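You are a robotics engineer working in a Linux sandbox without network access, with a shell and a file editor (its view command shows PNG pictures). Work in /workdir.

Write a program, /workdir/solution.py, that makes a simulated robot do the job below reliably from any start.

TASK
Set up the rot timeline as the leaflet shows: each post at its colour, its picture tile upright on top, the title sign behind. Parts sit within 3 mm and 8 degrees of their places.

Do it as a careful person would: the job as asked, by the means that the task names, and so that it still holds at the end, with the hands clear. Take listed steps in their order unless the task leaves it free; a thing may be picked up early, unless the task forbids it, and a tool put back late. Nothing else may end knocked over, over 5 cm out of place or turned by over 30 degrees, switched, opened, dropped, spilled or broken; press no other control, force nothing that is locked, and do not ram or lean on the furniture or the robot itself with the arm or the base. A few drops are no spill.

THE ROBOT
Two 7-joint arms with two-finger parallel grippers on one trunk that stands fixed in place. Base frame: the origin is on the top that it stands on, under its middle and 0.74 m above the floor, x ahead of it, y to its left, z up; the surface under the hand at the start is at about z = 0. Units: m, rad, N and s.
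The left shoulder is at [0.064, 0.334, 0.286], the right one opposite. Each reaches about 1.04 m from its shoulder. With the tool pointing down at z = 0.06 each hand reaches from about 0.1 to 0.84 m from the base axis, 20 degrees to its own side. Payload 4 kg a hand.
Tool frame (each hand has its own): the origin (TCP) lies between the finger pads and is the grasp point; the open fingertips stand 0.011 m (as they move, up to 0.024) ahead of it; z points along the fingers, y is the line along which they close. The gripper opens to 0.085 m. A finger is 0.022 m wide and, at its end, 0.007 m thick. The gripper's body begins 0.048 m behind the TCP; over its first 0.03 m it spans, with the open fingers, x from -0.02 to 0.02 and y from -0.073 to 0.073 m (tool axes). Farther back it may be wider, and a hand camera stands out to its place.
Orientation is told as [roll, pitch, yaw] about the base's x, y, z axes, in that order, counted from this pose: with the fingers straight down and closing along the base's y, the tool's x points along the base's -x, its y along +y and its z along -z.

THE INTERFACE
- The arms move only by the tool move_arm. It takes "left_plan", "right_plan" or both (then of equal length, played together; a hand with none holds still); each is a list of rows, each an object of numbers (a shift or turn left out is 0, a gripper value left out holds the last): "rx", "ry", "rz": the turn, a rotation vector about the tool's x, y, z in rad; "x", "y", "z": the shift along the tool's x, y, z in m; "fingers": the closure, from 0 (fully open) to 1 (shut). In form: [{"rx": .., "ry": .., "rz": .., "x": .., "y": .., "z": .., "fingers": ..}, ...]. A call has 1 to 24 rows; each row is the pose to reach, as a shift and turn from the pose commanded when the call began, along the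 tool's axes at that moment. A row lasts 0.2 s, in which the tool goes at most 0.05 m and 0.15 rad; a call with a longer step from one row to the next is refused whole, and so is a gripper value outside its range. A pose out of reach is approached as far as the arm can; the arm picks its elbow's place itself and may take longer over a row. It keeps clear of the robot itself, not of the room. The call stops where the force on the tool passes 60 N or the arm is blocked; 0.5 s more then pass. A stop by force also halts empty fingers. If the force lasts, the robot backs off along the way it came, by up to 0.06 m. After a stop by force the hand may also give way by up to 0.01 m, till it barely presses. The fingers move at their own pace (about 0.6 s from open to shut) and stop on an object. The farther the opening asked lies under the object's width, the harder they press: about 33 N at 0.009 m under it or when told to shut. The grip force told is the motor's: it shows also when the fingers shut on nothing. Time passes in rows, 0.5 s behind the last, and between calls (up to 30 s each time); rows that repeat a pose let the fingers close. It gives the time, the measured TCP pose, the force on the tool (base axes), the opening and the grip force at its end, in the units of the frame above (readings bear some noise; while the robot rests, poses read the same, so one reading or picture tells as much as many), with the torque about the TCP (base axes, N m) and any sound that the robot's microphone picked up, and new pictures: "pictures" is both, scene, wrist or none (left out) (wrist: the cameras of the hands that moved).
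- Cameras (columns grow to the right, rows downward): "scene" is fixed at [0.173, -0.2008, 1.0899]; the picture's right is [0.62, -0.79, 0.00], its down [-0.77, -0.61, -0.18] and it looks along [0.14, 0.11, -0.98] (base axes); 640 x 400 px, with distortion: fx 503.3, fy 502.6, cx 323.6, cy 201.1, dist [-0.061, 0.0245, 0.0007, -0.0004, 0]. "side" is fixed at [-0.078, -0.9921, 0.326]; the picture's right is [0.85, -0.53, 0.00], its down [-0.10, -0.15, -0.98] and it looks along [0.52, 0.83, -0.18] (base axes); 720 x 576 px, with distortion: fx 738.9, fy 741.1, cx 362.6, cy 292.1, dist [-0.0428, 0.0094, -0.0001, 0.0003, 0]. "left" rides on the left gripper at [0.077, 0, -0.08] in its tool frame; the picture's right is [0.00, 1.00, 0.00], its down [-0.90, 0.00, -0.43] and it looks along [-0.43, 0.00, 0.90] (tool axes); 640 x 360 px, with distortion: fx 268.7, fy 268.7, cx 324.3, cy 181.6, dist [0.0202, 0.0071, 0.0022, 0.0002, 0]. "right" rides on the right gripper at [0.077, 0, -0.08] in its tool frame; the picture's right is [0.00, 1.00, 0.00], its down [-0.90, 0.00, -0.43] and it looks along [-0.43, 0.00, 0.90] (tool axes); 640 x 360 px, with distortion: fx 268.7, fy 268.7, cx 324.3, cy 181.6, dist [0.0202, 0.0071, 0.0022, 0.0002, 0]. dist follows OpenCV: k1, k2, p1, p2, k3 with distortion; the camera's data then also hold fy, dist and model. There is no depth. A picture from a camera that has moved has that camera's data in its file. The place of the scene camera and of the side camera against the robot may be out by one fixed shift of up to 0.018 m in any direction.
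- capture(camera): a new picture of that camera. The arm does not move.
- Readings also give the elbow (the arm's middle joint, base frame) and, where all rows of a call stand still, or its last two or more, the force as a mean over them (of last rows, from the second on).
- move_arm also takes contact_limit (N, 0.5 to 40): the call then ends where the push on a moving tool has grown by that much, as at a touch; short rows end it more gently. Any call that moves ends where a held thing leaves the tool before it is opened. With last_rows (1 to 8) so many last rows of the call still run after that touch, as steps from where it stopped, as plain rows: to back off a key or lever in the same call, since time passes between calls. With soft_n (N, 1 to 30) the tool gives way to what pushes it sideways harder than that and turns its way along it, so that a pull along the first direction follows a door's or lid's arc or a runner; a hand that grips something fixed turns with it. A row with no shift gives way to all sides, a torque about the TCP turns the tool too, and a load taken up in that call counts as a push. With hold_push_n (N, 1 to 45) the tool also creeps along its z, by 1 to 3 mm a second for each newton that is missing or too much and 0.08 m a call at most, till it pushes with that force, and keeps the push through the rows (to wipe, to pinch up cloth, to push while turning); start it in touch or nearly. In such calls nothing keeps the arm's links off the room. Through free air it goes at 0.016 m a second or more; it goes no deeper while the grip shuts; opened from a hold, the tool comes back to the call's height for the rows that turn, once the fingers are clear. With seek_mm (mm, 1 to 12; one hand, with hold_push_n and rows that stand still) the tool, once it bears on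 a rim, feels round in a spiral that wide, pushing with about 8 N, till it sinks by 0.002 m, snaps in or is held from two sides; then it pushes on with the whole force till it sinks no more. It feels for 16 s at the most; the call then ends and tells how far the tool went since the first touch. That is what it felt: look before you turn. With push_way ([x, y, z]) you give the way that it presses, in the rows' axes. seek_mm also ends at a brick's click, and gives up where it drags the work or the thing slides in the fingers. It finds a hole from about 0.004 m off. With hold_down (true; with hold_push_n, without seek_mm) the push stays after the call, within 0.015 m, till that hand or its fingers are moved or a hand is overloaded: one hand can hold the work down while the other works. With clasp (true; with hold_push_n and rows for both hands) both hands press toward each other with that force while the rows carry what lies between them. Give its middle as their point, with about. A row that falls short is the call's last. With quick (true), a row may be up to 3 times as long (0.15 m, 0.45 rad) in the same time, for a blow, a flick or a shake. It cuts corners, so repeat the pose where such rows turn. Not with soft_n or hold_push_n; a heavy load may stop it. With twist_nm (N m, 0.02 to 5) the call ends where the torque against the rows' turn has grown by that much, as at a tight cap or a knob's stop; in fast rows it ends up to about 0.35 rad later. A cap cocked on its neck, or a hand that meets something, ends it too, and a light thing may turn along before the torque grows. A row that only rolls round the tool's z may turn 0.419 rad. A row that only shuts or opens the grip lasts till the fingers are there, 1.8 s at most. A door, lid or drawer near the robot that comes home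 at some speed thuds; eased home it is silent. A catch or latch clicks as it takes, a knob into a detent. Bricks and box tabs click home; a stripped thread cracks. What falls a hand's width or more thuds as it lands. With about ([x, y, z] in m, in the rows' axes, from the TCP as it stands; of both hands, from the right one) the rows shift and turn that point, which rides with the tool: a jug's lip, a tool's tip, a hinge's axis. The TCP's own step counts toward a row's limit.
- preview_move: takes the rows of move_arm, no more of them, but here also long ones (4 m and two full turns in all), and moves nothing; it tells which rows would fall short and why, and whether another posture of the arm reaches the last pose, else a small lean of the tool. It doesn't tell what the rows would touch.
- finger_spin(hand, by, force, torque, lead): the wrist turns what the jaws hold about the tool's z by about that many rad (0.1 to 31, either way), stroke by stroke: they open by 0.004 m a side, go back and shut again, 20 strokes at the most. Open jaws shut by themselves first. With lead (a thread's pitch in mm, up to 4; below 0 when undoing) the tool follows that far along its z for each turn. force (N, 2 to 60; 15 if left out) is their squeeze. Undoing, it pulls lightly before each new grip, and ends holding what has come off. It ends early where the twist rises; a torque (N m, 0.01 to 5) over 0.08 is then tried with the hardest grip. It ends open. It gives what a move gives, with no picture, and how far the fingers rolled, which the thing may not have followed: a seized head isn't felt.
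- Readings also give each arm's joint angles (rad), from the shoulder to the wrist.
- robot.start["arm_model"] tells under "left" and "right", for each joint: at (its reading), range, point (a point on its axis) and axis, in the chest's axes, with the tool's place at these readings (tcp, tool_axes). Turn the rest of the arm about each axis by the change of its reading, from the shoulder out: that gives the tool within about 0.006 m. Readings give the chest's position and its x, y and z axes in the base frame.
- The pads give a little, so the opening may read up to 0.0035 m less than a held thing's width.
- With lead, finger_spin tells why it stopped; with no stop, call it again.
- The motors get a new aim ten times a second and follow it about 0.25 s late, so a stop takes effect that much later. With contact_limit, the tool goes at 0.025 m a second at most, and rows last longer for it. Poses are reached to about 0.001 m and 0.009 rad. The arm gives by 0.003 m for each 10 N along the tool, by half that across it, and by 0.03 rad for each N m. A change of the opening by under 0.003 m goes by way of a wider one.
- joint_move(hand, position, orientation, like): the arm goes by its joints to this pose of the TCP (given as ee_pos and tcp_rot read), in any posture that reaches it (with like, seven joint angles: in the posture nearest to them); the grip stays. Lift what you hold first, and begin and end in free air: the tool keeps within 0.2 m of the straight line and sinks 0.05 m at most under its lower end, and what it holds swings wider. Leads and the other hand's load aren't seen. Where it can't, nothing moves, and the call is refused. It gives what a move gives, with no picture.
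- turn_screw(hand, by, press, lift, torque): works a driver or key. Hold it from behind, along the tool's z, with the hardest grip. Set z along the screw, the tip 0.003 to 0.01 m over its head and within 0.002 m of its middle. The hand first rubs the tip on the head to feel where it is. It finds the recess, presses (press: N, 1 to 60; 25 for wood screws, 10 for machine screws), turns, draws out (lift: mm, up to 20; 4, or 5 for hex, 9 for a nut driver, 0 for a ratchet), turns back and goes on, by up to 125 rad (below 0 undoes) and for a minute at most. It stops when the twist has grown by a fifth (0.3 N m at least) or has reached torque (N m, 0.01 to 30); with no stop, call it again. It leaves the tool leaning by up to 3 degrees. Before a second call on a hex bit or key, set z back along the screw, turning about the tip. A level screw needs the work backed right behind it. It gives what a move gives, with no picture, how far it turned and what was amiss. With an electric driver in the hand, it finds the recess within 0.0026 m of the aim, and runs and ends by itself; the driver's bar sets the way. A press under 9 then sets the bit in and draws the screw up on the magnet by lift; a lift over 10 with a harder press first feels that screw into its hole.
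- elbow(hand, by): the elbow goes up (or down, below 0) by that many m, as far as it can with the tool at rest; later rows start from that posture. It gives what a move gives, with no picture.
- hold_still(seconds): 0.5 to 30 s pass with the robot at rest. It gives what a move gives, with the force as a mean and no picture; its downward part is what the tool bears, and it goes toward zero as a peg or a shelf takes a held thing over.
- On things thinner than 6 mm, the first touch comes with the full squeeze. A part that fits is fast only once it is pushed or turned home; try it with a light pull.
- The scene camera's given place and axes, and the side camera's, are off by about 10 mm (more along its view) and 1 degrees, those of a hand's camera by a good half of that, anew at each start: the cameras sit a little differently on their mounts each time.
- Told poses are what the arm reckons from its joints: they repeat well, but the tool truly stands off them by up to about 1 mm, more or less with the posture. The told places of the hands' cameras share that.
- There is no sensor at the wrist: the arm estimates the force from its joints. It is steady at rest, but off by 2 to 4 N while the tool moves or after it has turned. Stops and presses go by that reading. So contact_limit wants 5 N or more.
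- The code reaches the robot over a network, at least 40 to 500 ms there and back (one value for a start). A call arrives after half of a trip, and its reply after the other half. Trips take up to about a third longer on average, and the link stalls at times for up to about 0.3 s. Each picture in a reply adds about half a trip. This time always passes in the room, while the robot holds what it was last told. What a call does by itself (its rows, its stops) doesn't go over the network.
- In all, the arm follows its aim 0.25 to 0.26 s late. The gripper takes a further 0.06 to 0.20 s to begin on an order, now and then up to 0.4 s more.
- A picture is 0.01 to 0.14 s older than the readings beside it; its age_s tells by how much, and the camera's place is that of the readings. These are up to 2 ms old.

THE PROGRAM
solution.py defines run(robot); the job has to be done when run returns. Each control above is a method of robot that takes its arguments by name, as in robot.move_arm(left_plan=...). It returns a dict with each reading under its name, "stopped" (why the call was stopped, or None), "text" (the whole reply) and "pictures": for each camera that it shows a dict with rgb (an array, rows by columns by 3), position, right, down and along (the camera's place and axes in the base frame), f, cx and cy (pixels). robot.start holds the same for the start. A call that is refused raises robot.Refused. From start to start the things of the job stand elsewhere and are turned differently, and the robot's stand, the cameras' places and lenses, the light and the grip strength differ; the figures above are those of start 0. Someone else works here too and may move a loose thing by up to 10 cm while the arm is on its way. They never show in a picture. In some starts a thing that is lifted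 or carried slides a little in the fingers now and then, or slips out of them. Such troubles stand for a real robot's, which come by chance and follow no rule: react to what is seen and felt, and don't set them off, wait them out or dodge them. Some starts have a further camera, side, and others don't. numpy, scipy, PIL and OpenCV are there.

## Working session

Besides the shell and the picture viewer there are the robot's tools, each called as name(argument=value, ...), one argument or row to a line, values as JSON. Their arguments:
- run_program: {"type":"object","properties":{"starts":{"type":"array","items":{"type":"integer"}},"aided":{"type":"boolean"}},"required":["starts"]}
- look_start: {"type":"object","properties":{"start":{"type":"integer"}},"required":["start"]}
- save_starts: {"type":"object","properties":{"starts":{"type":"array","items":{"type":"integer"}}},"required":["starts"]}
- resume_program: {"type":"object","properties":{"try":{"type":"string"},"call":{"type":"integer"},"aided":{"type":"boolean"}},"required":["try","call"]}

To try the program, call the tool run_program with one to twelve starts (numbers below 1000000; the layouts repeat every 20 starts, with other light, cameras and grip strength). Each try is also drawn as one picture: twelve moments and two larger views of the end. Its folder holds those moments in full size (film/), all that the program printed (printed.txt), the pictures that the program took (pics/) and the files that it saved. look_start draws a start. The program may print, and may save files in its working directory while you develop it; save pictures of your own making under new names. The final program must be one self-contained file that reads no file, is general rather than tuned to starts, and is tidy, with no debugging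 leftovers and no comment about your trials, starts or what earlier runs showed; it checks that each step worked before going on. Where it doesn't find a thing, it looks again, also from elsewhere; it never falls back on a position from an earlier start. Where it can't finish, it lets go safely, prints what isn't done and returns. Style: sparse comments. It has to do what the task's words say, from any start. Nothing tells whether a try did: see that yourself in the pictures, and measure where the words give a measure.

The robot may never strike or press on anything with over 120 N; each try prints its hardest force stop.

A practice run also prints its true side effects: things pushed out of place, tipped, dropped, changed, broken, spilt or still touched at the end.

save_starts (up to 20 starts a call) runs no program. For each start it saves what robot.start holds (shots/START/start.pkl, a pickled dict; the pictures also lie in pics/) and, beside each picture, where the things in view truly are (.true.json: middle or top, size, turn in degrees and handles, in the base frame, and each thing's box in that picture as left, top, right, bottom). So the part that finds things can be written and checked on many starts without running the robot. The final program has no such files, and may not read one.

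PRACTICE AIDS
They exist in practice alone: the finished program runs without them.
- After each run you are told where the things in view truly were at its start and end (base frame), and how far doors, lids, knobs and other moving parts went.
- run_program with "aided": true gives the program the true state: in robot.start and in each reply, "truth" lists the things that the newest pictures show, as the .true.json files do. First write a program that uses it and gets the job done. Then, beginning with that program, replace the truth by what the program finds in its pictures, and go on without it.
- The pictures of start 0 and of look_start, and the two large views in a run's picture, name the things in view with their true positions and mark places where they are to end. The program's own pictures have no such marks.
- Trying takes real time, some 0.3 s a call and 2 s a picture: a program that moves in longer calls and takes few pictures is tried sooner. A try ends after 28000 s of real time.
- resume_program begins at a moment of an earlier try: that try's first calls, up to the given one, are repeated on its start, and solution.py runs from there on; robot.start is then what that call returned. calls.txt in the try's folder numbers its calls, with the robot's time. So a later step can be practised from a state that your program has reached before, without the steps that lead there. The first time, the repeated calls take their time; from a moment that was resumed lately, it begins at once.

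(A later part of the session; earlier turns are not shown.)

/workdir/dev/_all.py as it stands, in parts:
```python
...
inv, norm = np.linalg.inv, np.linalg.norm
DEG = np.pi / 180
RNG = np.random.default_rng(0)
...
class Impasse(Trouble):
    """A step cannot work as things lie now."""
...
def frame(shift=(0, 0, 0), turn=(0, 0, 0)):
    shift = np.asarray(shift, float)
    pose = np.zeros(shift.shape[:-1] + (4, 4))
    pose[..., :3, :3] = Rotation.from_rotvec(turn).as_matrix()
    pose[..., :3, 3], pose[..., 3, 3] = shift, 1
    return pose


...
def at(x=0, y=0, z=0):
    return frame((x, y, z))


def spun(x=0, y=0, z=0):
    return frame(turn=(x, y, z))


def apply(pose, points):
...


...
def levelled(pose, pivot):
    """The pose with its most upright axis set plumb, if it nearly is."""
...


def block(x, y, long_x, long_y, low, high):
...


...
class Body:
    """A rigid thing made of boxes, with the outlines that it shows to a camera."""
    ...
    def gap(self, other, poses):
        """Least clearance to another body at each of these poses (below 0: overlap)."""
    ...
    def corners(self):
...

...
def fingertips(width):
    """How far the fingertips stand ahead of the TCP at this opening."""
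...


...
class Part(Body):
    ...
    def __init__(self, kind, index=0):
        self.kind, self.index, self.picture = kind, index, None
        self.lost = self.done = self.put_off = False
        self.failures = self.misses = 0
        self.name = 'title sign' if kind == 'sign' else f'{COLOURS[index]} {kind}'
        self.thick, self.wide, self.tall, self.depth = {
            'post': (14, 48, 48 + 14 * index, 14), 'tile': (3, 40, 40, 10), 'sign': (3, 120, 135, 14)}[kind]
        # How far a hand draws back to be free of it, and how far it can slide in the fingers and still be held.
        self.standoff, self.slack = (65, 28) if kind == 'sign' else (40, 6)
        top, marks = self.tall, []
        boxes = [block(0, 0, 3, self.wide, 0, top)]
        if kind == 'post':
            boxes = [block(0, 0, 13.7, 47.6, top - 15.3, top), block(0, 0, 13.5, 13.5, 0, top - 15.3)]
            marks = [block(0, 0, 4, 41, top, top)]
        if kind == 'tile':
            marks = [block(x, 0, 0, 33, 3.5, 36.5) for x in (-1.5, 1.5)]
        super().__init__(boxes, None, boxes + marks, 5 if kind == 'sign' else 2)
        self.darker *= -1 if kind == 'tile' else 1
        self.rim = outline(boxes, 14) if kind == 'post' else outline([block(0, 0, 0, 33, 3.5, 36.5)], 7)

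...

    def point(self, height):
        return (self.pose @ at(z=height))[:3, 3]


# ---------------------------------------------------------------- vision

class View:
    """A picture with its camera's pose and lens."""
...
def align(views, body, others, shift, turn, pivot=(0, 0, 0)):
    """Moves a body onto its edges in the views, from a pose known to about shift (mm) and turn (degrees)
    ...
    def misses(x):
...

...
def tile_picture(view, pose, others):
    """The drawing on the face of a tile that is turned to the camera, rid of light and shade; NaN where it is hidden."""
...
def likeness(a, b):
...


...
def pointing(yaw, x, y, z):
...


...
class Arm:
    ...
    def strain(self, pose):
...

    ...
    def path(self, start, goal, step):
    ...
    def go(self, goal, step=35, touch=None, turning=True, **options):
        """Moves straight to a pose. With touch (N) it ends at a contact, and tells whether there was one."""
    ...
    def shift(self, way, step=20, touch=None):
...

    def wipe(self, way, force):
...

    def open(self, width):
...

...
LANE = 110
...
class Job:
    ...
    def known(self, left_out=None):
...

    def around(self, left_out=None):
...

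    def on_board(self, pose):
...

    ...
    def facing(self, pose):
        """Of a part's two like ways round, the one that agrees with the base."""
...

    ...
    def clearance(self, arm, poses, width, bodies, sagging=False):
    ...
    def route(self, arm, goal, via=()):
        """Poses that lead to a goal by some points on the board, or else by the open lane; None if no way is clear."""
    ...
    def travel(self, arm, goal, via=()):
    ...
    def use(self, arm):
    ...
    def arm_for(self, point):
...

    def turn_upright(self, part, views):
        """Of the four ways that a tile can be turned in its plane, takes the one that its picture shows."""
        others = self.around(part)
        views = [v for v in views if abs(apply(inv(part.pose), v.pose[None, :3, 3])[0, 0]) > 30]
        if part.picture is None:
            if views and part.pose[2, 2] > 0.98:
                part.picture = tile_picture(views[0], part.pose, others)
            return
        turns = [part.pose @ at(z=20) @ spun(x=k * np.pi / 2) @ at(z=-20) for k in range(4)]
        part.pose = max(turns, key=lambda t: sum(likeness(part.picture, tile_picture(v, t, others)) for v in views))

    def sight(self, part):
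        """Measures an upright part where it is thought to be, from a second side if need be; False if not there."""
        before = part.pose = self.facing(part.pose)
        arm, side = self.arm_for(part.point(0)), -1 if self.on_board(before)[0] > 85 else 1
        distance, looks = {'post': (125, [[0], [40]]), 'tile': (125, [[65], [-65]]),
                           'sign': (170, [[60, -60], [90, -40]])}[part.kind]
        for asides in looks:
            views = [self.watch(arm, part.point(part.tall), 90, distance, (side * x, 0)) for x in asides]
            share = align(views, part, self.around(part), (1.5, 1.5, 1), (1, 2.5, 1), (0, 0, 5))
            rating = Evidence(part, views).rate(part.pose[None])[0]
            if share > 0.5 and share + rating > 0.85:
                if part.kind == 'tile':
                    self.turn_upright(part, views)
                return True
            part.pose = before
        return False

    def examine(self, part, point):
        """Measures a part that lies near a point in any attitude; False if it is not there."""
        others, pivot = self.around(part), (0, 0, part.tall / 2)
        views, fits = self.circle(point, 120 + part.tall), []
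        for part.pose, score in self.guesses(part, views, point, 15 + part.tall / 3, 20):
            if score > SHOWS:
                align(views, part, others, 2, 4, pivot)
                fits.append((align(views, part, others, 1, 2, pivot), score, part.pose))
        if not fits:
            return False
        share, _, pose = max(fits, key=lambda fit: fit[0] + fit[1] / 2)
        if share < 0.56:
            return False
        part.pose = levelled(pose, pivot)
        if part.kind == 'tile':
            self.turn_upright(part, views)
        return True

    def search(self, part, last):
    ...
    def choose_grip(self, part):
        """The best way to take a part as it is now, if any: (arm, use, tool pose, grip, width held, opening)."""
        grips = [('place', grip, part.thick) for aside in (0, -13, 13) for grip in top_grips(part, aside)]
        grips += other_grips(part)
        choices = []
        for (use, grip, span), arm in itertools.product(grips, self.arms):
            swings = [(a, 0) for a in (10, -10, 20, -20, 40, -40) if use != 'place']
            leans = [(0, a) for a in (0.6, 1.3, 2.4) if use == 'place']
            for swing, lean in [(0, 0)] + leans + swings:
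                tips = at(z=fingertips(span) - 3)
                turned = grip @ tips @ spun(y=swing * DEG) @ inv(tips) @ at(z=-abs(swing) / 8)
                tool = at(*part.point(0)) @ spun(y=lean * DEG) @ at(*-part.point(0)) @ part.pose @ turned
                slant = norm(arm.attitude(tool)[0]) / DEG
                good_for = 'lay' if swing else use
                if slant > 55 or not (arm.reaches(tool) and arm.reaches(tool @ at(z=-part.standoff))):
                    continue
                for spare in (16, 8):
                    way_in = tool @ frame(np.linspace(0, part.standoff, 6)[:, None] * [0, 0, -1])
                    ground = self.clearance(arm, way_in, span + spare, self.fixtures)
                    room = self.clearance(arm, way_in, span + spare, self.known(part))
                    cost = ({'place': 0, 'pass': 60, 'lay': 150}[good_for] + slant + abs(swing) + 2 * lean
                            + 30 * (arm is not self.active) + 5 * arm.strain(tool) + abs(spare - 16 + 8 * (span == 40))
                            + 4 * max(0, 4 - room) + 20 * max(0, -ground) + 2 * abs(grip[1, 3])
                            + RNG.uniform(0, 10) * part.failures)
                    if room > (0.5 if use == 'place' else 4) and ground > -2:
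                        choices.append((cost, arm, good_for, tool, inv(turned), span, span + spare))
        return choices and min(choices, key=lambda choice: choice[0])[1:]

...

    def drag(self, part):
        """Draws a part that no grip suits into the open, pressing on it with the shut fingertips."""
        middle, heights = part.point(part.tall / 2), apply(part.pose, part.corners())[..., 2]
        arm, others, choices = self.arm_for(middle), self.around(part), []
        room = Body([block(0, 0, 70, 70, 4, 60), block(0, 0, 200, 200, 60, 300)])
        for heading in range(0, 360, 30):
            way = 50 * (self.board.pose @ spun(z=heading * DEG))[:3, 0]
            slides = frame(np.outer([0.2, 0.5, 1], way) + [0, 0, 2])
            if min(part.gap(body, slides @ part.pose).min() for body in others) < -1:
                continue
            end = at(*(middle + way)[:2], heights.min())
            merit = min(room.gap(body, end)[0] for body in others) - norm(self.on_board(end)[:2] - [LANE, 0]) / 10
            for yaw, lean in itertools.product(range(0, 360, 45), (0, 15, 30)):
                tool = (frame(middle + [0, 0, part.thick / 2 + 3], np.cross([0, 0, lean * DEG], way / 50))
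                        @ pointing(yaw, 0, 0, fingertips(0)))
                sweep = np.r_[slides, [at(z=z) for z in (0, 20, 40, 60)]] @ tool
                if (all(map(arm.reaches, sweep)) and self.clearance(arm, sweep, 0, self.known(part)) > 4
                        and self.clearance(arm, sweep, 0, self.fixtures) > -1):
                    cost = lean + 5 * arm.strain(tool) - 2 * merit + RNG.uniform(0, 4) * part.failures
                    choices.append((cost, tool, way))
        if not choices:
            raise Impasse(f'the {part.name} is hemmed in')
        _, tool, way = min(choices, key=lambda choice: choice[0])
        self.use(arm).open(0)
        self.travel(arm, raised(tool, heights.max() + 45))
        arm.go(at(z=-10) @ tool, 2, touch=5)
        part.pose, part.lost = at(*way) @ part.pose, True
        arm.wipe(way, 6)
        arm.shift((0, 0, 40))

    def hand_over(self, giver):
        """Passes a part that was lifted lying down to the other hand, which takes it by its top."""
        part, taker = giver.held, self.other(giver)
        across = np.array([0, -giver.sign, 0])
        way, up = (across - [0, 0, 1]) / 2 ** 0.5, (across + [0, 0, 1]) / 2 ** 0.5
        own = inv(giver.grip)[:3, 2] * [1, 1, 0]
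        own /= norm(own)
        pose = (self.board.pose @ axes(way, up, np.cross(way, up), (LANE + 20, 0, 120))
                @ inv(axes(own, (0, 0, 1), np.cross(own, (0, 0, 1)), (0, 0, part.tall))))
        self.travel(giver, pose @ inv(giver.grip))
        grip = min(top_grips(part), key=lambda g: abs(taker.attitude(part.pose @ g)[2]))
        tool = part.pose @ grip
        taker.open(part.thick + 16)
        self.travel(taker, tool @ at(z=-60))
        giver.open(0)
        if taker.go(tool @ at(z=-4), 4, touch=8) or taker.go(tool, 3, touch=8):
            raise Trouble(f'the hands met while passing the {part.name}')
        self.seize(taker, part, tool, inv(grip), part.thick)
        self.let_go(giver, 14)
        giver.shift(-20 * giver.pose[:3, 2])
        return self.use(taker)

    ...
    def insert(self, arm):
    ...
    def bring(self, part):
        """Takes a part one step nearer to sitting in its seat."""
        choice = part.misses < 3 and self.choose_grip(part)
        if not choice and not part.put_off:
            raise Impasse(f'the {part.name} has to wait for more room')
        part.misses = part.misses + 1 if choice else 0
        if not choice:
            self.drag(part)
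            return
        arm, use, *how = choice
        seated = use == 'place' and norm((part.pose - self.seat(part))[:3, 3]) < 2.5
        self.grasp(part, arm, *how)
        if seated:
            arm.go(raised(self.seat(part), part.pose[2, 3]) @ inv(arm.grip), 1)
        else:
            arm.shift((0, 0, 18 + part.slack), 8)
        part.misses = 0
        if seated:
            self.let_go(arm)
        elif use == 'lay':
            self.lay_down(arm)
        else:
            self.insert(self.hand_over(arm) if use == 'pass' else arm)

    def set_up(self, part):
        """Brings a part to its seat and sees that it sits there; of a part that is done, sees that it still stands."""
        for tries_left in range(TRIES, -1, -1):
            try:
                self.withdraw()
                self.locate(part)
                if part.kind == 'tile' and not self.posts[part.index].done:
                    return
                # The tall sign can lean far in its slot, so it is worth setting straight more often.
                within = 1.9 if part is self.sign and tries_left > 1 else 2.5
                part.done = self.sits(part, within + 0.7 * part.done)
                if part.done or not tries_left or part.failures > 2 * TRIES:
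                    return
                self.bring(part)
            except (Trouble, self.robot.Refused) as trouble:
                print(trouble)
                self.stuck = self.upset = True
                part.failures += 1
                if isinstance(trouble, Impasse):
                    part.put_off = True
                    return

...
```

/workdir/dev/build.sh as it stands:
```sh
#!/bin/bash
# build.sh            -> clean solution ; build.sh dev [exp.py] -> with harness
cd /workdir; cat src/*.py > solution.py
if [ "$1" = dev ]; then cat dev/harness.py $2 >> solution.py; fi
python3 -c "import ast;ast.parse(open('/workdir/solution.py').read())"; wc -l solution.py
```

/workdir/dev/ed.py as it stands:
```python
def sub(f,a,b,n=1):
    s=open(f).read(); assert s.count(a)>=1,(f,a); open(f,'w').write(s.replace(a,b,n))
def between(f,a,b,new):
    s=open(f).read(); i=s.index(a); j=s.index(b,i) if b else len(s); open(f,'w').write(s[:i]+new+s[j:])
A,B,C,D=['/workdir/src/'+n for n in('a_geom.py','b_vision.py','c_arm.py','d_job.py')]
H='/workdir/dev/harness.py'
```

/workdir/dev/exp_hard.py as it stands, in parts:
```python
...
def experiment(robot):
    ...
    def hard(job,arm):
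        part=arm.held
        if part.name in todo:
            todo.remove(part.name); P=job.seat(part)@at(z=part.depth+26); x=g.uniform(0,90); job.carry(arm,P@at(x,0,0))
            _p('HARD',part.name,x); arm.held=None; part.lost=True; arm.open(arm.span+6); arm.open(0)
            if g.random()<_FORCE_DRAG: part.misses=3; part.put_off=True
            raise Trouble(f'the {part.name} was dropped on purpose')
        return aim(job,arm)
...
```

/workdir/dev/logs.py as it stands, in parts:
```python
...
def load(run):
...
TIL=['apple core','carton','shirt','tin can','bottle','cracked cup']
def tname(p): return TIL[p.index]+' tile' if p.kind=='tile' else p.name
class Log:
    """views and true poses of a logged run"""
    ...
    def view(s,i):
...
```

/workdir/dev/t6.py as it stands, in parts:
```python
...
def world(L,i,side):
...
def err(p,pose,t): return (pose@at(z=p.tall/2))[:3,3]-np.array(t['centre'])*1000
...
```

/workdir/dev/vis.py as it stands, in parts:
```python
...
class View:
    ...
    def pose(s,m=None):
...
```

View /workdir/pics/a.png

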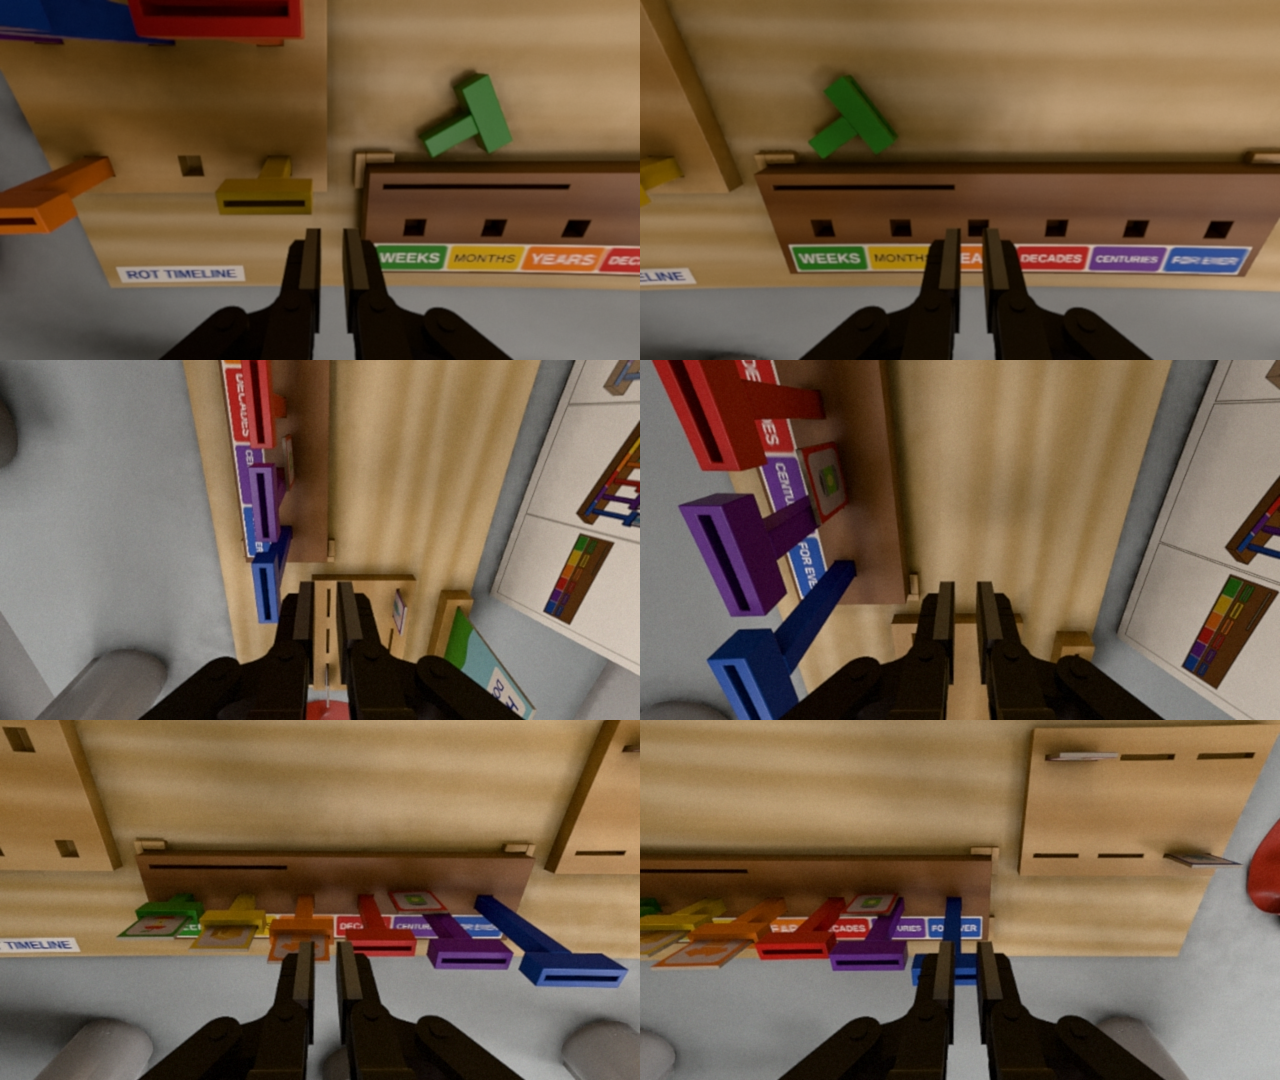

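```bash
cd /workdir && python3 - <<'E'
import sys; sys.path.insert(0,'dev')
from ed import *
sub(A,'''        self.lost = self.done = self.put_off = False
        self.failures = self.misses = 0
''','''        self.lost = self.done = False
        self.failures, self.put_off, self.misses = 0, 0, []
''')
sub(A,'''    def point(self, height):
        return (self.pose @ at(z=height))[:3, 3]
''','''    def point(self, height):
        return (self.pose @ at(z=height))[:3, 3]

    def berth(self):
        """The gap that a hand keeps to other parts while it fetches this one: less each time that it had to wait."""
        return np.clip(6 - 2 * self.put_off, 0, 4)
''')
sub(D,'''                    ground = self.clearance(arm, way_in, span + spare, self.fixtures)
''','''                    ground = min(self.clearance(arm, way_in, span + spare + more, self.fixtures) for more in (0, 5))
''')
sub(D,'''                for spare in (16, 8):
''','''                missed = sum(norm((tool - miss)[:3, 3]) < 5 and abs(tool[:3, 1] @ miss[:3, 1]) > 0.9 for miss in part.misses)
                for spare in (16, 8):
''')
sub(D,'''                            + RNG.uniform(0, 10) * part.failures)
                    if room > (0.5 if use == 'place' else 4) and ground > -2:''','''                            + 60 * missed + RNG.uniform(0, 10) * part.failures)
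                    if room > (0.5 if use == 'place' else part.berth()) and ground > -2:''')
sub(D,'''        choice = part.misses < 3 and self.choose_grip(part)
''','''        choice = len(part.misses) < 3 and self.choose_grip(part)
''')
sub(D,'''        part.misses = part.misses + 1 if choice else 0
        if not choice:
            self.drag(part)
            return
        arm, use, *how = choice
''','''        if not choice:
            part.misses = []
            self.drag(part)
            return
        arm, use, *how = choice
        part.misses.append(how[0])
''')
sub(D,'''        part.misses = 0
        if seated:''','''        part.misses = []
        if seated:''')
sub(D,'''                    part.put_off = True
''','''                    part.put_off += 1
''')
between(D,'    def drag(self, part):','    def hand_over','''    def drag(self, part):
        """Draws a part that no grip suits into the open, pressing on it with the shut fingertips."""
        middle, heights = part.point(part.tall / 2), apply(part.pose, part.corners())[..., 2]
        arm, others, choices = self.arm_for(middle), self.around(part), []
        room = Body([block(0, 0, 70, 70, 4, 60), block(0, 0, 200, 200, 60, 300)])
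        half = np.ptp(part.boxes[-1], axis=0) / 2
        for heading in range(0, 360, 30):
            way = (self.board.pose @ spun(z=heading * DEG))[:3, 0]
            slides = frame(np.outer([10, 25, 50], way) + [0, 0, 2])
            if min(part.gap(body, slides @ part.pose).min() for body in others) < -1:
                continue
            end = at(*(middle + 50 * way)[:2], heights.min())
            merit = min(room.gap(body, end)[0] for body in others) - norm(self.on_board(end)[:2] - [LANE, 0]) / 10
            ahead, above = (half / (np.abs([way, (0, 0, 1)] @ part.pose[:3, :3]) + 1e-6)).min(1)
            for yaw, lean, out in itertools.product(range(0, 360, 45), (0, 15, 30), (0, min(ahead / 2 + 4, 12))):
                tips = frame(middle + out * way + [0, 0, above + 3], np.cross([0, 0, lean * DEG], way))
                tool = tips @ pointing(yaw, 0, 0, fingertips(0))
                sweep = np.r_[slides @ tool, tool @ frame(np.outer([0, 20, 40, 60], [0, 0, -1]))]
                if (all(map(arm.reaches, sweep)) and self.clearance(arm, sweep, 0, self.known(part)) > part.berth()
                        and self.clearance(arm, sweep, 0, self.fixtures) > -1):
                    cost = lean + out + 5 * arm.strain(tool) - 2 * merit + RNG.uniform(0, 4) * part.failures
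                    choices.append((cost, tool, 50 * way))
        if not choices:
            raise Impasse(f'the {part.name} is hemmed in')
        _, tool, way = min(choices, key=lambda choice: choice[0])
        self.use(arm).open(0)
        self.travel(arm, tool @ at(z=-45))
        arm.go(tool @ at(z=10), 2, touch=5)
        part.pose, part.lost = at(*way) @ part.pose, True
        arm.wipe(way, 6)
        arm.shift(-40 * arm.pose[:3, 2])

''')
E
sed -i 's/part.misses=3; part.put_off=True/part.misses=[np.eye(4)]*3; part.put_off=1/' dev/exp_hard.py
cd dev; cat > t16.py <<'E'
from t6 import *
for run,name,i in (('017_start90','red tile',700),('017_start90','green post',87),('017_start81','blue tile',778),('017_start85','blue tile',782)):
    G=Log(run)
    caps=[j for j in G.caps() if j<=i][-4:]; J,T=world(G,caps[-1],'right'); p=next(q for q in J.parts if q.name==name); c=np.array(T[tname(p)]['centre'])*1000
    V=[G.view(j) for j in caps]; J.circle=lambda *a:V; p.lost=True; t0=time.time(); ok=J.examine(p,c); p.lost=False
    for p.put_off in (0,2,3):
        t0=time.time(); ch=J.choose_grip(p); print(run,i,ok,err(p,p.pose,T[tname(p)]),p.pose[:3,0],ch and (ch[0].side,ch[1],ch[2][:3,3],ch[2][:3,2],ch[2][:3,1],ch[4:]),round(time.time()-t0,1))
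        class S(Exception): pass
        def tr(arm,goal): print('   drag',arm.side,goal[:3,3],goal[:3,2],goal[:3,0],sys._getframe(1).f_locals['way'],J.route(arm,goal) is not None); raise S
        J.travel=tr; J.use=lambda a:type('X',(),{'open':lambda s,w:0})(); t0=time.time()
        try: J.drag(p)
        except S: print('   ',round(time.time()-t0,1))
        except Trouble as e: print('   ',e)
        if ch: break
E
python3 t16.py
```

```text
017_start90 700 True [0.25 0.53 0.21] [ 1.    0.04 -0.  ] [] 0.5
   drag right [333.4   -7.69 133.17] [-0.43 -0.25 -0.87] [-0.9   0.06  0.43] [43.27 25.06  0.  ] True
    0.8
017_start90 700 True [0.25 0.53 0.21] [ 1.    0.04 -0.  ] [] 0.4
   drag right [333.4   -7.69 133.17] [-0.43 -0.25 -0.87] [ 0.6   0.64 -0.48] [43.27 25.06  0.  ] True
    0.8
017_start90 700 True [0.25 0.53 0.21] [ 1.    0.04 -0.  ] ('right', 'lay', array([319.91, -26.71,  66.04]), array([-0.77, -0.03, -0.64]), array([ 0.04, -1.  , -0.  ]), (40, 48)) 0.4
   drag right [329.21 -10.12 133.17] [-0.43 -0.25 -0.87] [-0.9   0.06  0.43] [43.27 25.06  0.  ] True
    0.8
017_start90 87 True [-1.25  0.53  0.77] [ 0. -0. -1.] ('right', 'lay', array([374.66, 131.46,  31.73]), array([-0.35,  0.54, -0.77]), array([0.84, 0.54, 0.  ]), (48, 56)) 0.3
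   drag right [357.75 157.53  94.76] [-0. -0. -1.] [ 0.  1. -0.] [ 25.06 -43.27   0.  ] False
    0.7
017_start81 778 True [-0.37  0.25 -0.2 ] [-0. -0. -1.] ('right', 'pass', array([ 333.63, -182.75,   31.24]), array([-0., -0., -1.]), array([ 1.  , -0.02, -0.  ]), (40, 48)) 0.3
   drag right [ 333.63 -182.75   83.54] [-0. -0. -1.] [ 0.  1. -0.] [24.99 43.31  0.  ] True
    0.6
017_start85 782 True [-0.38 -0.15  0.16] [-0. -0. -1.] ('right', 'pass', array([ 337.62, -230.15,   31.6 ]), array([-0., -0., -1.]), array([ 1.  ,  0.05, -0.  ]), (40, 48)) 0.3
   drag right [ 337.62 -230.15   83.9 ] [-0. -0. -1.] [ 0.71  0.71 -0.  ] [25.16 43.21  0.  ] True
    0.7
```

```bash
cd /workdir && python3 - <<'E'
import sys; sys.path.insert(0,'dev')
from ed import *
between(D,'    def turn_upright','    def sight','''    def turn_upright(self, part, views):
        """Of the four ways that a tile can be turned in its plane, takes the one that its picture shows.
        False if it plainly shows another picture."""
        others = self.around(part)
        views = [v for v in views if abs(apply(inv(part.pose), v.pose[None, :3, 3])[0, 0]) > 30]
        if part.picture is None:
            if views and part.pose[2, 2] > 0.98:
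                part.picture = tile_picture(views[0], part.pose, others)
            return True
        turns = [part.pose @ at(z=20) @ spun(x=k * np.pi / 2) @ at(z=-20) for k in range(4)]
        scores = np.array([[likeness(part.picture, tile_picture(v, turn, others)) for v in views] for turn in turns])
        part.pose = turns[scores.sum(1).argmax()]
        return not scores.any() or scores.max() > 0.4

''')
sub(D,'''        part.pose = levelled(pose, pivot)
        if part.kind == 'tile':
            self.turn_upright(part, views)
        return True
''','''        part.pose = levelled(pose, pivot)
        return part.kind != 'tile' or self.turn_upright(part, views)
''')
E
cd dev; cat > t23.py <<'E'
from t6 import *
G=Log('017_start81'); name='red tile'
m=re.search(r'\[(\d+) \d+\] == sight red tile.*?\[(\d+) \d+\] sight',G.txt,re.S); i=int(m[2])
J,T=world(G,i,'right'); p=next(q for q in J.parts if q.name==name)
v=G.view(i); p.pose=J.facing(p.pose); align([v],p,J.around(p),(1.5,1.5,1),(1,2.5,1),(0,0,5)); ref=tile_picture(v,p.pose,J.around(p))
J,T=world(G,612,'right'); p=next(q for q in J.parts if q.name==name); p.picture=ref
V=[G.view(j) for j in [j for j in G.caps() if j<=612][-4:]]; J.circle=lambda *a:V; p.lost=True
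import lib
f=J.turn_upright; J.turn_upright=lambda p,V:(print([[round(float(likeness(ref,tile_picture(v,p.pose@at(z=20)@spun(x=k*np.pi/2)@at(z=-20),J.around(p)))),2) for v in V] for k in range(4)]),f(p,V))[1]
for _ in range(3): print(J.examine(p,np.array([213,1,45.])),p.point(20))
E
python3 t23.py; cd ..; dev/build.sh dev dev/exp_hard.py
```

```text
[[0.25, -0.04, 0.0, 0.0], [-0.17, -0.16, 0.0, 0.0], [0.28, -0.13, 0.0, 0.0], [0.11, -0.0, 0.0, 0.0]]
False [224.01 -11.82  47.32]
False [188.46 -25.63  54.82]
False [225.39 -34.89  55.51]
1429 solution.py
```

run_program(
  starts=[90,83,102,104,107],
  aided=true,
)

```text
start 90: the program ran to its end; ended at 2207 s after 1122 calls; force stops 0; side effects: none; picture: runs/018_start90/film.png
truly, at the start (base frame, m): green post middle [0.335, 0.335, 0.035], turned -90.0 degrees; apple core tile middle [0.415, -0.255, 0.034], turned -90.0 degrees; yellow post middle [0.335, 0.275, 0.042], turned -90.0 degrees; carton tile middle [0.335, -0.195, 0.034], turned -90.0 degrees; orange post middle [0.335, 0.395, 0.049], turned -90.0 degrees; shirt tile middle [0.415, -0.315, 0.034], turned -90.0 degrees; red post middle [0.415, 0.275, 0.056], turned -90.0 degrees; tin can tile middle [0.335, -0.255, 0.034], turned -90.0 degrees; purple post middle [0.415, 0.395, 0.063], turned -90.0 degrees; bottle tile middle [0.415, -0.195, 0.034], turned -90.0 degrees; blue post middle [0.415, 0.335, 0.07], turned -90.0 degrees; cracked cup tile middle [0.335, -0.315, 0.034], turned -90.0 degrees; title sign middle [0.487, -0.255, 0.08], turned -90.0 degrees; timeline leaflet middle [0.635, 0.013, 0.133], turned -91.0 degrees; timeline board middle [0.36, 0.04, 0.014], turned -90.0 degrees; timeline base middle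 [0.29, 0.04, 0.019], turned -90.0 degrees
truly, at the end (base frame, m): green post middle [0.289, 0.18, 0.04], turned -90.0 degrees; apple core tile middle [0.289, 0.181, 0.074], turned -90.0 degrees; yellow post middle [0.289, 0.124, 0.047], turned -90.0 degrees; carton tile middle [0.289, 0.124, 0.088], turned -89.0 degrees; orange post middle [0.29, 0.068, 0.054], turned -90.0 degrees; shirt tile middle [0.29, 0.069, 0.102], turned -90.0 degrees; red post middle [0.289, 0.012, 0.061], turned -90.0 degrees; tin can tile middle [0.289, 0.011, 0.116], turned -90.0 degrees; purple post middle [0.289, -0.044, 0.068], turned -90.0 degrees; bottle tile middle [0.289, -0.043, 0.13], turned -90.0 degrees; blue post middle [0.289, -0.1, 0.075], turned -90.0 degrees; cracked cup tile middle [0.289, -0.101, 0.144], turned -90.0 degrees; title sign middle [0.322, 0.146, 0.084], turned -90.0 degrees; orange t-shirt middle [0.304, 0.607, 0.03], its own corners (two of the hem, then the upper outer ends) [[0.336, 0.618, 0.009], [0.31, 0.625, 0.001], [0.245, 0.693, 0.001], [0.331, 0.507, 0.002]], the middle of its top edge [0.26, 0.59, 0.002], 22% lying open; red napkin middle [0.334, -0.5, 0.012], its own corners [[0.366, -0.526, 0.001], [0.322, -0.574, 0.021], [0.282, -0.536, 0.012], [0.41, -0.419, 0.001]], 33% lying open
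the green post was dropped on purpose
the green tile was dropped on purpose
the red tile was dropped on purpose
the purple tile was dropped on purpose
the blue tile was dropped on purpose
the timeline is set up
cpu 234 calls 1122 time 2206.4

start 83: the program ran to its end; ended at 1686 s after 956 calls; force stops 0; side effects: none; picture: runs/018_start83/film.png
truly, at the start (base frame, m): green post middle [0.335, 0.385, 0.035], turned -90.0 degrees; apple core tile middle [0.415, -0.205, 0.034], turned -90.0 degrees; yellow post middle [0.335, 0.325, 0.042], turned -90.0 degrees; carton tile middle [0.335, -0.145, 0.034], turned -90.0 degrees; orange post middle [0.335, 0.445, 0.049], turned -90.0 degrees; shirt tile middle [0.415, -0.265, 0.034], turned -90.0 degrees; red post middle [0.415, 0.325, 0.056], turned -90.0 degrees; tin can tile middle [0.335, -0.205, 0.034], turned -90.0 degrees; purple post middle [0.415, 0.445, 0.063], turned -90.0 degrees; bottle tile middle [0.415, -0.145, 0.034], turned -90.0 degrees; blue post middle [0.415, 0.385, 0.07], turned -90.0 degrees; cracked cup tile middle [0.335, -0.265, 0.034], turned -90.0 degrees; title sign middle [0.487, -0.205, 0.08], turned -90.0 degrees; timeline leaflet middle [0.628, 0.074, 0.133], turned -90.0 degrees; timeline board middle [0.36, 0.09, 0.014], turned -90.0 degrees; timeline base middle [0.29, 0.09, 0.019], turned -90.0 degrees
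truly, at the end (base frame, m): green post middle [0.29, 0.23, 0.04], turned -90.0 degrees; apple core tile middle [0.29, 0.23, 0.074], turned -90.0 degrees; yellow post middle [0.29, 0.174, 0.047], turned -90.0 degrees; carton tile middle [0.29, 0.174, 0.088], turned 90.0 degrees; orange post middle [0.29, 0.118, 0.054], turned -90.0 degrees; shirt tile middle [0.291, 0.118, 0.102], turned -90.0 degrees; red post middle [0.29, 0.062, 0.061], turned -90.0 degrees; tin can tile middle [0.29, 0.063, 0.116], turned -90.0 degrees; purple post middle [0.29, 0.006, 0.068], turned -90.0 degrees; bottle tile middle [0.29, 0.006, 0.13], turned -90.0 degrees; blue post middle [0.29, -0.05, 0.075], turned -90.0 degrees; cracked cup tile middle [0.289, -0.049, 0.144], turned 90.0 degrees; title sign middle [0.322, 0.195, 0.084], turned -90.0 degrees; orange t-shirt middle [0.304, 0.657, 0.03], its own corners (two of the hem, then the upper outer ends) [[0.336, 0.668, 0.009], [0.31, 0.675, 0.001], [0.246, 0.743, 0.001], [0.331, 0.557, 0.002]], the middle of its top edge [0.26, 0.64, 0.002], 22% lying open; red napkin middle [0.334, -0.45, 0.012], its own corners [[0.365, -0.477, 0.001], [0.321, -0.524, 0.021], [0.282, -0.486, 0.012], [0.409, -0.37, 0.001]], 33% lying open
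the blue post was dropped on purpose
the yellow tile was dropped on purpose
the red tile was dropped on purpose
the purple tile was dropped on purpose
the blue tile was dropped on purpose
the timeline is set up
cpu 176 calls 956 time 1686.3

start 102: the program ran to its end; ended at 1650 s after 919 calls; force stops 0; side effects: none; picture: runs/018_start102/film.png
truly, at the start (base frame, m): green post middle [0.335, 0.385, 0.035], turned -90.0 degrees; apple core tile middle [0.415, -0.205, 0.034], turned -90.0 degrees; yellow post middle [0.335, 0.325, 0.042], turned -90.0 degrees; carton tile middle [0.335, -0.145, 0.034], turned -90.0 degrees; orange post middle [0.335, 0.445, 0.049], turned -90.0 degrees; shirt tile middle [0.415, -0.265, 0.034], turned -90.0 degrees; red post middle [0.415, 0.325, 0.056], turned -90.0 degrees; tin can tile middle [0.335, -0.205, 0.034], turned -90.0 degrees; purple post middle [0.415, 0.445, 0.063], turned -90.0 degrees; bottle tile middle [0.415, -0.145, 0.034], turned -90.0 degrees; blue post middle [0.415, 0.385, 0.07], turned -90.0 degrees; cracked cup tile middle [0.335, -0.265, 0.034], turned -90.0 degrees; title sign middle [0.487, -0.205, 0.08], turned -90.0 degrees; timeline leaflet middle [0.625, 0.09, 0.133], turned -90.0 degrees; timeline board middle [0.36, 0.09, 0.014], turned -90.0 degrees; timeline base middle [0.29, 0.09, 0.019], turned -90.0 degrees
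truly, at the end (base frame, m): green post middle [0.289, 0.23, 0.04], turned -90.0 degrees; apple core tile middle [0.29, 0.231, 0.074], turned -90.0 degrees; yellow post middle [0.289, 0.174, 0.047], turned -90.0 degrees; carton tile middle [0.29, 0.174, 0.088], turned -90.0 degrees; orange post middle [0.289, 0.118, 0.054], turned -90.0 degrees; shirt tile middle [0.289, 0.119, 0.102], turned -90.0 degrees; red post middle [0.29, 0.062, 0.061], turned -90.0 degrees; tin can tile middle [0.29, 0.063, 0.116], turned -90.0 degrees; purple post middle [0.29, 0.006, 0.068], turned -90.0 degrees; bottle tile middle [0.29, 0.006, 0.13], turned 90.0 degrees; blue post middle [0.29, -0.05, 0.075], turned -90.0 degrees; cracked cup tile middle [0.29, -0.05, 0.144], turned 90.0 degrees; title sign middle [0.324, 0.196, 0.084], turned -90.0 degrees; orange t-shirt middle [0.304, 0.657, 0.03], its own corners (two of the hem, then the upper outer ends) [[0.336, 0.668, 0.009], [0.31, 0.675, 0.001], [0.245, 0.743, 0.001], [0.331, 0.557, 0.002]], the middle of its top edge [0.26, 0.64, 0.002], 22% lying open; red napkin middle [0.334, -0.45, 0.012], its own corners [[0.366, -0.476, 0.001], [0.322, -0.524, 0.021], [0.282, -0.486, 0.012], [0.41, -0.369, 0.001]], 33% lying open
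the purple post was dropped on purpose
the green tile was dropped on purpose
the yellow tile was dropped on purpose
the purple tile was dropped on purpose
the grip on the purple tile is not right
the blue tile was dropped on purpose
the grip on the blue tile is not right
the timeline is set up
cpu 171 calls 919 time 1650.2

start 104: the program ran to its end; ended at 1932 s after 1091 calls; force stops 0; side effects: none; picture: runs/018_start104/film.png
truly, at the start (base frame, m): green post middle [0.335, 0.285, 0.035], turned -90.0 degrees; apple core tile middle [0.415, -0.305, 0.034], turned -90.0 degrees; yellow post middle [0.335, 0.225, 0.042], turned -90.0 degrees; carton tile middle [0.335, -0.245, 0.034], turned -90.0 degrees; orange post middle [0.335, 0.345, 0.049], turned -90.0 degrees; shirt tile middle [0.415, -0.365, 0.034], turned -90.0 degrees; red post middle [0.415, 0.225, 0.056], turned -90.0 degrees; tin can tile middle [0.335, -0.305, 0.034], turned -90.0 degrees; purple post middle [0.415, 0.345, 0.063], turned -90.0 degrees; bottle tile middle [0.415, -0.245, 0.034], turned -90.0 degrees; blue post middle [0.415, 0.285, 0.07], turned -90.0 degrees; cracked cup tile middle [0.335, -0.365, 0.034], turned -90.0 degrees; title sign middle [0.487, -0.305, 0.08], turned -90.0 degrees; timeline leaflet middle [0.629, -0.051, 0.133], turned -90.0 degrees; timeline board middle [0.36, -0.01, 0.014], turned -90.0 degrees; timeline base middle [0.29, -0.01, 0.019], turned -90.0 degrees
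truly, at the end (base frame, m): green post middle [0.289, 0.13, 0.04], turned -91.0 degrees; apple core tile middle [0.289, 0.131, 0.074], turned -91.0 degrees; yellow post middle [0.289, 0.075, 0.047], turned -90.0 degrees; carton tile middle [0.289, 0.075, 0.088], turned -90.0 degrees; orange post middle [0.289, 0.018, 0.054], turned -89.0 degrees; shirt tile middle [0.29, 0.018, 0.102], turned 91.0 degrees; red post middle [0.289, -0.038, 0.061], turned -90.0 degrees; tin can tile middle [0.289, -0.038, 0.116], turned -90.0 degrees; purple post middle [0.29, -0.094, 0.068], turned -90.0 degrees; bottle tile middle [0.289, -0.093, 0.13], turned 90.0 degrees; blue post middle [0.29, -0.15, 0.075], turned -90.0 degrees; cracked cup tile middle [0.288, -0.15, 0.144], turned -90.0 degrees; title sign middle [0.324, 0.096, 0.084], turned -90.0 degrees; orange t-shirt middle [0.304, 0.557, 0.03], its own corners (two of the hem, then the upper outer ends) [[0.336, 0.568, 0.009], [0.31, 0.575, 0.001], [0.246, 0.643, 0.001], [0.331, 0.457, 0.002]], the middle of its top edge [0.26, 0.54, 0.002], 22% lying open; red napkin middle [0.334, -0.55, 0.012], its own corners [[0.365, -0.577, 0.001], [0.321, -0.624, 0.021], [0.282, -0.586, 0.012], [0.409, -0.47, 0.001]], 33% lying open
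the purple post was dropped on purpose
the orange tile was dropped on purpose
the red tile was dropped on purpose
the purple tile was dropped on purpose
the purple tile has to wait for more room
the blue tile was dropped on purpose
the grip on the blue tile is not right
the purple tile is hemmed in
the timeline is set up
cpu 219 calls 1091 time 1932.3

start 107: the program ran to its end; ended at 1710 s after 1079 calls; force stops 0; side effects: none; picture: runs/018_start107/film.png
truly, at the start (base frame, m): green post middle [0.335, 0.235, 0.035], turned -90.0 degrees; apple core tile middle [0.415, -0.355, 0.034], turned -90.0 degrees; yellow post middle [0.335, 0.175, 0.042], turned -90.0 degrees; carton tile middle [0.335, -0.295, 0.034], turned -90.0 degrees; orange post middle [0.335, 0.295, 0.049], turned -90.0 degrees; shirt tile middle [0.415, -0.415, 0.034], turned -90.0 degrees; red post middle [0.415, 0.175, 0.056], turned -90.0 degrees; tin can tile middle [0.335, -0.355, 0.034], turned -90.0 degrees; purple post middle [0.415, 0.295, 0.063], turned -90.0 degrees; bottle tile middle [0.415, -0.295, 0.034], turned -90.0 degrees; blue post middle [0.415, 0.235, 0.07], turned -90.0 degrees; cracked cup tile middle [0.335, -0.415, 0.034], turned -90.0 degrees; title sign middle [0.487, -0.355, 0.08], turned -90.0 degrees; timeline leaflet middle [0.632, -0.056, 0.133], turned -90.0 degrees; timeline board middle [0.36, -0.06, 0.014], turned -90.0 degrees; timeline base middle [0.29, -0.06, 0.019], turned -90.0 degrees
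truly, at the end (base frame, m): green post middle [0.289, 0.08, 0.04], turned -90.0 degrees; apple core tile middle [0.289, 0.081, 0.074], turned -90.0 degrees; yellow post middle [0.289, 0.024, 0.047], turned -90.0 degrees; carton tile middle [0.29, 0.023, 0.088], turned 90.0 degrees; orange post middle [0.289, -0.032, 0.054], turned -90.0 degrees; shirt tile middle [0.29, -0.031, 0.102], turned 90.0 degrees; red post middle [0.289, -0.088, 0.061], turned -90.0 degrees; tin can tile middle [0.289, -0.088, 0.116], turned -90.0 degrees; purple post middle [0.289, -0.144, 0.068], turned -90.0 degrees; bottle tile middle [0.289, -0.144, 0.13], turned -90.0 degrees; blue post middle [0.289, -0.199, 0.075], turned -90.0 degrees; cracked cup tile middle [0.29, -0.199, 0.144], turned -90.0 degrees; title sign middle [0.322, 0.045, 0.084], turned -90.0 degrees; orange t-shirt middle [0.304, 0.507, 0.03], its own corners (two of the hem, then the upper outer ends) [[0.336, 0.518, 0.009], [0.31, 0.525, 0.001], [0.246, 0.593, 0.001], [0.331, 0.407, 0.002]], the middle of its top edge [0.26, 0.49, 0.002], 22% lying open; red napkin middle [0.334, -0.6, 0.012], its own corners [[0.366, -0.626, 0.001], [0.322, -0.674, 0.021], [0.282, -0.636, 0.012], [0.41, -0.519, 0.001]], 33% lying open
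the blue post was dropped on purpose
the yellow tile was dropped on purpose
the yellow tile is hemmed in
the orange tile was dropped on purpose
the red tile was dropped on purpose
the purple tile was dropped on purpose
the yellow tile is hemmed in
the timeline is set up
cpu 197 calls 1079 time 1709.4
```

```bash
cd /workdir/dev && cat > tilt.py <<'E'
from logs import *
for run in sys.argv[1:]:
    L=load(run); T={}
    for r in L:
        if r[2].get('pictures'): T.update({t['name']:t for t in r[2].get('truth') or []})
    print(run,[T[n+' tile']['tilt'] for n in TIL],[T[n+' tile']['yaw'] for n in TIL],T['title sign']['tilt'],T['title sign']['yaw'])
E
python3 tilt.py $(cd ../runs; ls -d 018_* 016_* 014_*); ls ../runs/018_start90/pics | head; ls ../runs/018_start90/pics | wc -l; du -sh ../runs; df -h /workdir | tail -1
```

```text
014_start18 [0, 0, 0, 0, 3, 0] [-90.0, -90.0, -90.0, -90.0, -90.0, -90.0] 2 -90.0
014_start24 [0, 0, 0, 0, 0, 0] [-89.0, -90.0, -90.0, -90.0, -90.0, -90.0] 0 -90.0
014_start30 [0, 0, 0, 0, 0, 0] [-90.0, -90.0, -91.0, -89.0, -90.0, -90.0] 0 -90.0
014_start41 [0, 0, 0, 0, 0, 0] [-90.0, -90.0, -90.0, -90.0, -90.0, -91.0] 0 -90.0
014_start43 [0, 0, 0, 0, 0, 0] [-90.0, -90.0, -90.0, -90.0, -90.0, -90.0] 0 -90.0
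014_start45 [0, 0, 0, 0, 0, 0] [-90.0, -90.0, -90.0, -90.0, -90.0, -90.0] 2 -90.0
014_start47 [0, 0, 0, 0, 0, 0] [-90.0, -91.0, -90.0, -90.0, -90.0, -90.0] 1 -90.0
014_start51 [0, 0, 0, 0, 0, 0] [-90.0, -91.0, -90.0, -90.0, 90.0, -89.0] 2 -90.0
016_start60 [0, 0, 0, 0, 0, 0] [-90.0, 89.0, -90.0, -90.0, -90.0, -90.0] 0 -90.0
016_start62 [0, 0, 0, 0, 0, 0] [-90.0, -90.0, -90.0, -90.0, -90.0, -89.0] 0 -90.0
016_start65 [0, 0, 0, 0, 49, 0] [-90.0, -90.0, -90.0, -91.0, -90.0, -90.0] 0 -90.0
016_start66 [0, 0, 0, 0, 0, 0] [-90.0, -89.0, -90.0, -90.0, -90.0, -90.0] 0 -90.0
016_start70 [0, 0, 0, 0, 0, 0] [-91.0, -90.0, -90.0, -90.0, -91.0, -90.0] 1 -90.0
016_start71 [0, 0, 0, 0, 90, 0] [-90.0, 90.0, -90.0, -90.0, -90.0, -89.0] 0 -90.0
016_start72 [0, 0, 0, 0, 0, 0] [-89.0, -90.0, -90.0, -90.0, -90.0, -90.0] 1 -90.0
016_start77 [0, 0, 0, 0, 90, 78] [-90.0, -90.0, -90.0, -90.0, -90.0, -90.0] 0 -90.0
018_start102 [0, 0, 0, 0, 0, 0] [-90.0, -90.0, -90.0, -90.0, 90.0, 90.0] 1 -90.0
018_start104 [0, 0, 0, 0, 0, 5] [-91.0, -90.0, 91.0, -90.0, 90.0, -90.0] 1 -90.0
018_start107 [0, 0, 0, 0, 0, 0] [-90.0, 90.0, 90.0, -90.0, -90.0, -90.0] 0 -90.0
018_start83 [0, 0, 0, 0, 0, 0] [-90.0, 90.0, -90.0, -90.0, -90.0, 90.0] 1 -90.0
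018_start90 [0, 0, 0, 0, 0, 0] [-90.0, -89.0, -90.0, -90.0, -90.0, -90.0] 0 -90.0
000_left.json
000_left.png
000_right.json
000_right.png
000_scene.json
000_scene.png
000_side.json
000_side.png
023_scene.json
023_scene.png
438
5.3G	../runs
/dev/vda        252G  6.8G   75G   9% /
```

```bash
cd /workdir; for r in 102 104 107; do echo "--- $r"; grep -n "== bring\|== drag\|== hand_over\|== lay\|TROUBLE\|HARD\|grip " runs/018_start$r/debug.txt | sed -n '/HARD .* tile/,$p' | cut -d' ' -f3- | cut -c1-110 | grep -v "== bring" | head -60; done
```

```text
--- 102
HARD green tile 59.53186938995945
TROUBLE the green tile was dropped on purpose
TROUBLE the right arm falls short
grip right place [348.18 190.87  49.08] [-0.01  0.   -1.  ] (3, 11)
grip right place [ 334.7  -145.32   55.52] [ 0.  0. -1.] (3, 19)
HARD yellow tile 60.26437057265634
TROUBLE the yellow tile was dropped on purpose
== drag yellow tile 
grip right pass [365.27 135.37  31.64] [-0. -0. -1.] (40, 48)
== hand_over right 
grip right place [ 415.03 -265.04   55.24] [-0.02 -0.   -1.  ] (3, 19)
grip right place [ 334.67 -205.11   55.29] [ 0.  0. -1.] (3, 19)
grip right place [ 414.9  -145.1    55.41] [-0.  0. -1.] (3, 19)
HARD purple tile 42.81242609541146
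TROUBLE the purple tile was dropped on purpose
== drag purple tile 
grip right lay [358.75 -36.27  32.62] [-0.17 -0.   -0.98] (40, 48)
TROUBLE the grip on the purple tile is not right
grip right pass [406.53 -68.05  31.34] [-0. -0. -1.] (40, 48)
== hand_over right 
grip right place [ 334.72 -264.94   55.33] [-0.  0. -1.] (3, 19)
HARD blue tile 69.74149443280811
TROUBLE the blue tile was dropped on purpose
== drag blue tile 
grip right lay [354.87 -89.2   44.32] [-0.29  0.02 -0.96] (40, 56)
TROUBLE the grip on the blue tile is not right
grip right pass [366.49 -74.23  31.58] [-0. -0. -1.] (40, 48)
== hand_over right 
grip right place [ 486.48 -205.25  120.67] [-0.  0. -1.] (3, 19)
--- 104
HARD orange tile 43.75767163813419
TROUBLE the orange tile was dropped on purpose
== drag orange tile 
grip right pass [360.03 -21.65  39.04] [-0.58 -0.01 -0.81] (40, 48)
== hand_over right 
grip right place [ 334.91 -304.28   54.79] [ 0.01  0.   -1.  ] (3, 19)
HARD red tile 89.83736406137034
TROUBLE the red tile was dropped on purpose
grip right place [379.3  -78.38  49.41] [-0.  0. -1.] (3, 19)
grip right place [ 415.39 -244.24   54.92] [-0.01  0.   -1.  ] (3, 19)
HARD purple tile 13.711599005010509
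TROUBLE the purple tile was dropped on purpose
TROUBLE the purple tile has to wait for more room
grip right place [ 334.97 -364.01   54.89] [ 0.01 -0.   -1.  ] (3, 19)
HARD blue tile 28.341549664748303
TROUBLE the blue tile was dropped on purpose
== drag blue tile 
grip right pass [ 342.94 -201.96   49.36] [-0.13  0.16 -0.98] (40, 48)
TROUBLE the grip on the blue tile is not right
grip right pass [ 433.47 -193.26   37.56] [ 0.   -0.46 -0.89] (40, 48)
== hand_over right 
== drag purple tile 
TROUBLE the purple tile is hemmed in
grip left lay [ 320.92 -134.98   69.61] [-0.68  0.01 -0.73] (40, 48)
== lay_down left 
grip left pass [416.24  -7.93  31.16] [-0.  0. -1.] (40, 48)
== hand_over left 
grip right place [ 486.62 -304.69  121.  ] [ 0.  0. -1.] (3, 19)
grip right place [319.24  96.61 125.59] [ 0.02 -0.   -1.  ] (3, 19)
--- 107
HARD yellow tile 9.442810895169538
TROUBLE the yellow tile was dropped on purpose
== drag yellow tile 
TROUBLE the yellow tile is hemmed in
grip right place [ 414.69 -414.89   55.01] [-0.01 -0.   -1.  ] (3, 19)
HARD orange tile 22.775642479797806
TROUBLE the orange tile was dropped on purpose
== drag orange tile 
grip right pass [363.31 -61.99  32.13] [-0. -0. -1.] (40, 48)
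== hand_over right 
grip right place [ 333.46 -355.11   54.67] [-0.01  0.01 -1.  ] (3, 19)
HARD red tile 8.618919963440849
TROUBLE the red tile was dropped on purpose
== drag red tile 
grip right pass [ 356.61 -123.7    40.53] [-0.64 -0.03 -0.77] (40, 48)
== hand_over right 
grip right place [ 414.71 -295.39   54.52] [-0.01  0.   -1.  ] (3, 19)
HARD purple tile 61.69110788787314
TROUBLE the purple tile was dropped on purpose
== drag purple tile 
grip right pass [ 370.19 -183.06   31.83] [-0. -0. -1.] (40, 48)
== hand_over right 
grip right place [ 333.4  -414.71   54.56] [-0.01  0.   -1.  ] (3, 19)
== drag yellow tile 
TROUBLE the yellow tile is hemmed in
grip right lay [319.88 -16.21  66.4 ] [-0.77 -0.01 -0.64] (40, 48)
== lay_down right 
grip right pass [414.42 -60.43  32.09] [-0. -0. -1.] (40, 56)
== hand_over right 
grip right place [ 485.46 -354.47  121.63] [-0.01 -0.   -1.  ] (3, 19)
```

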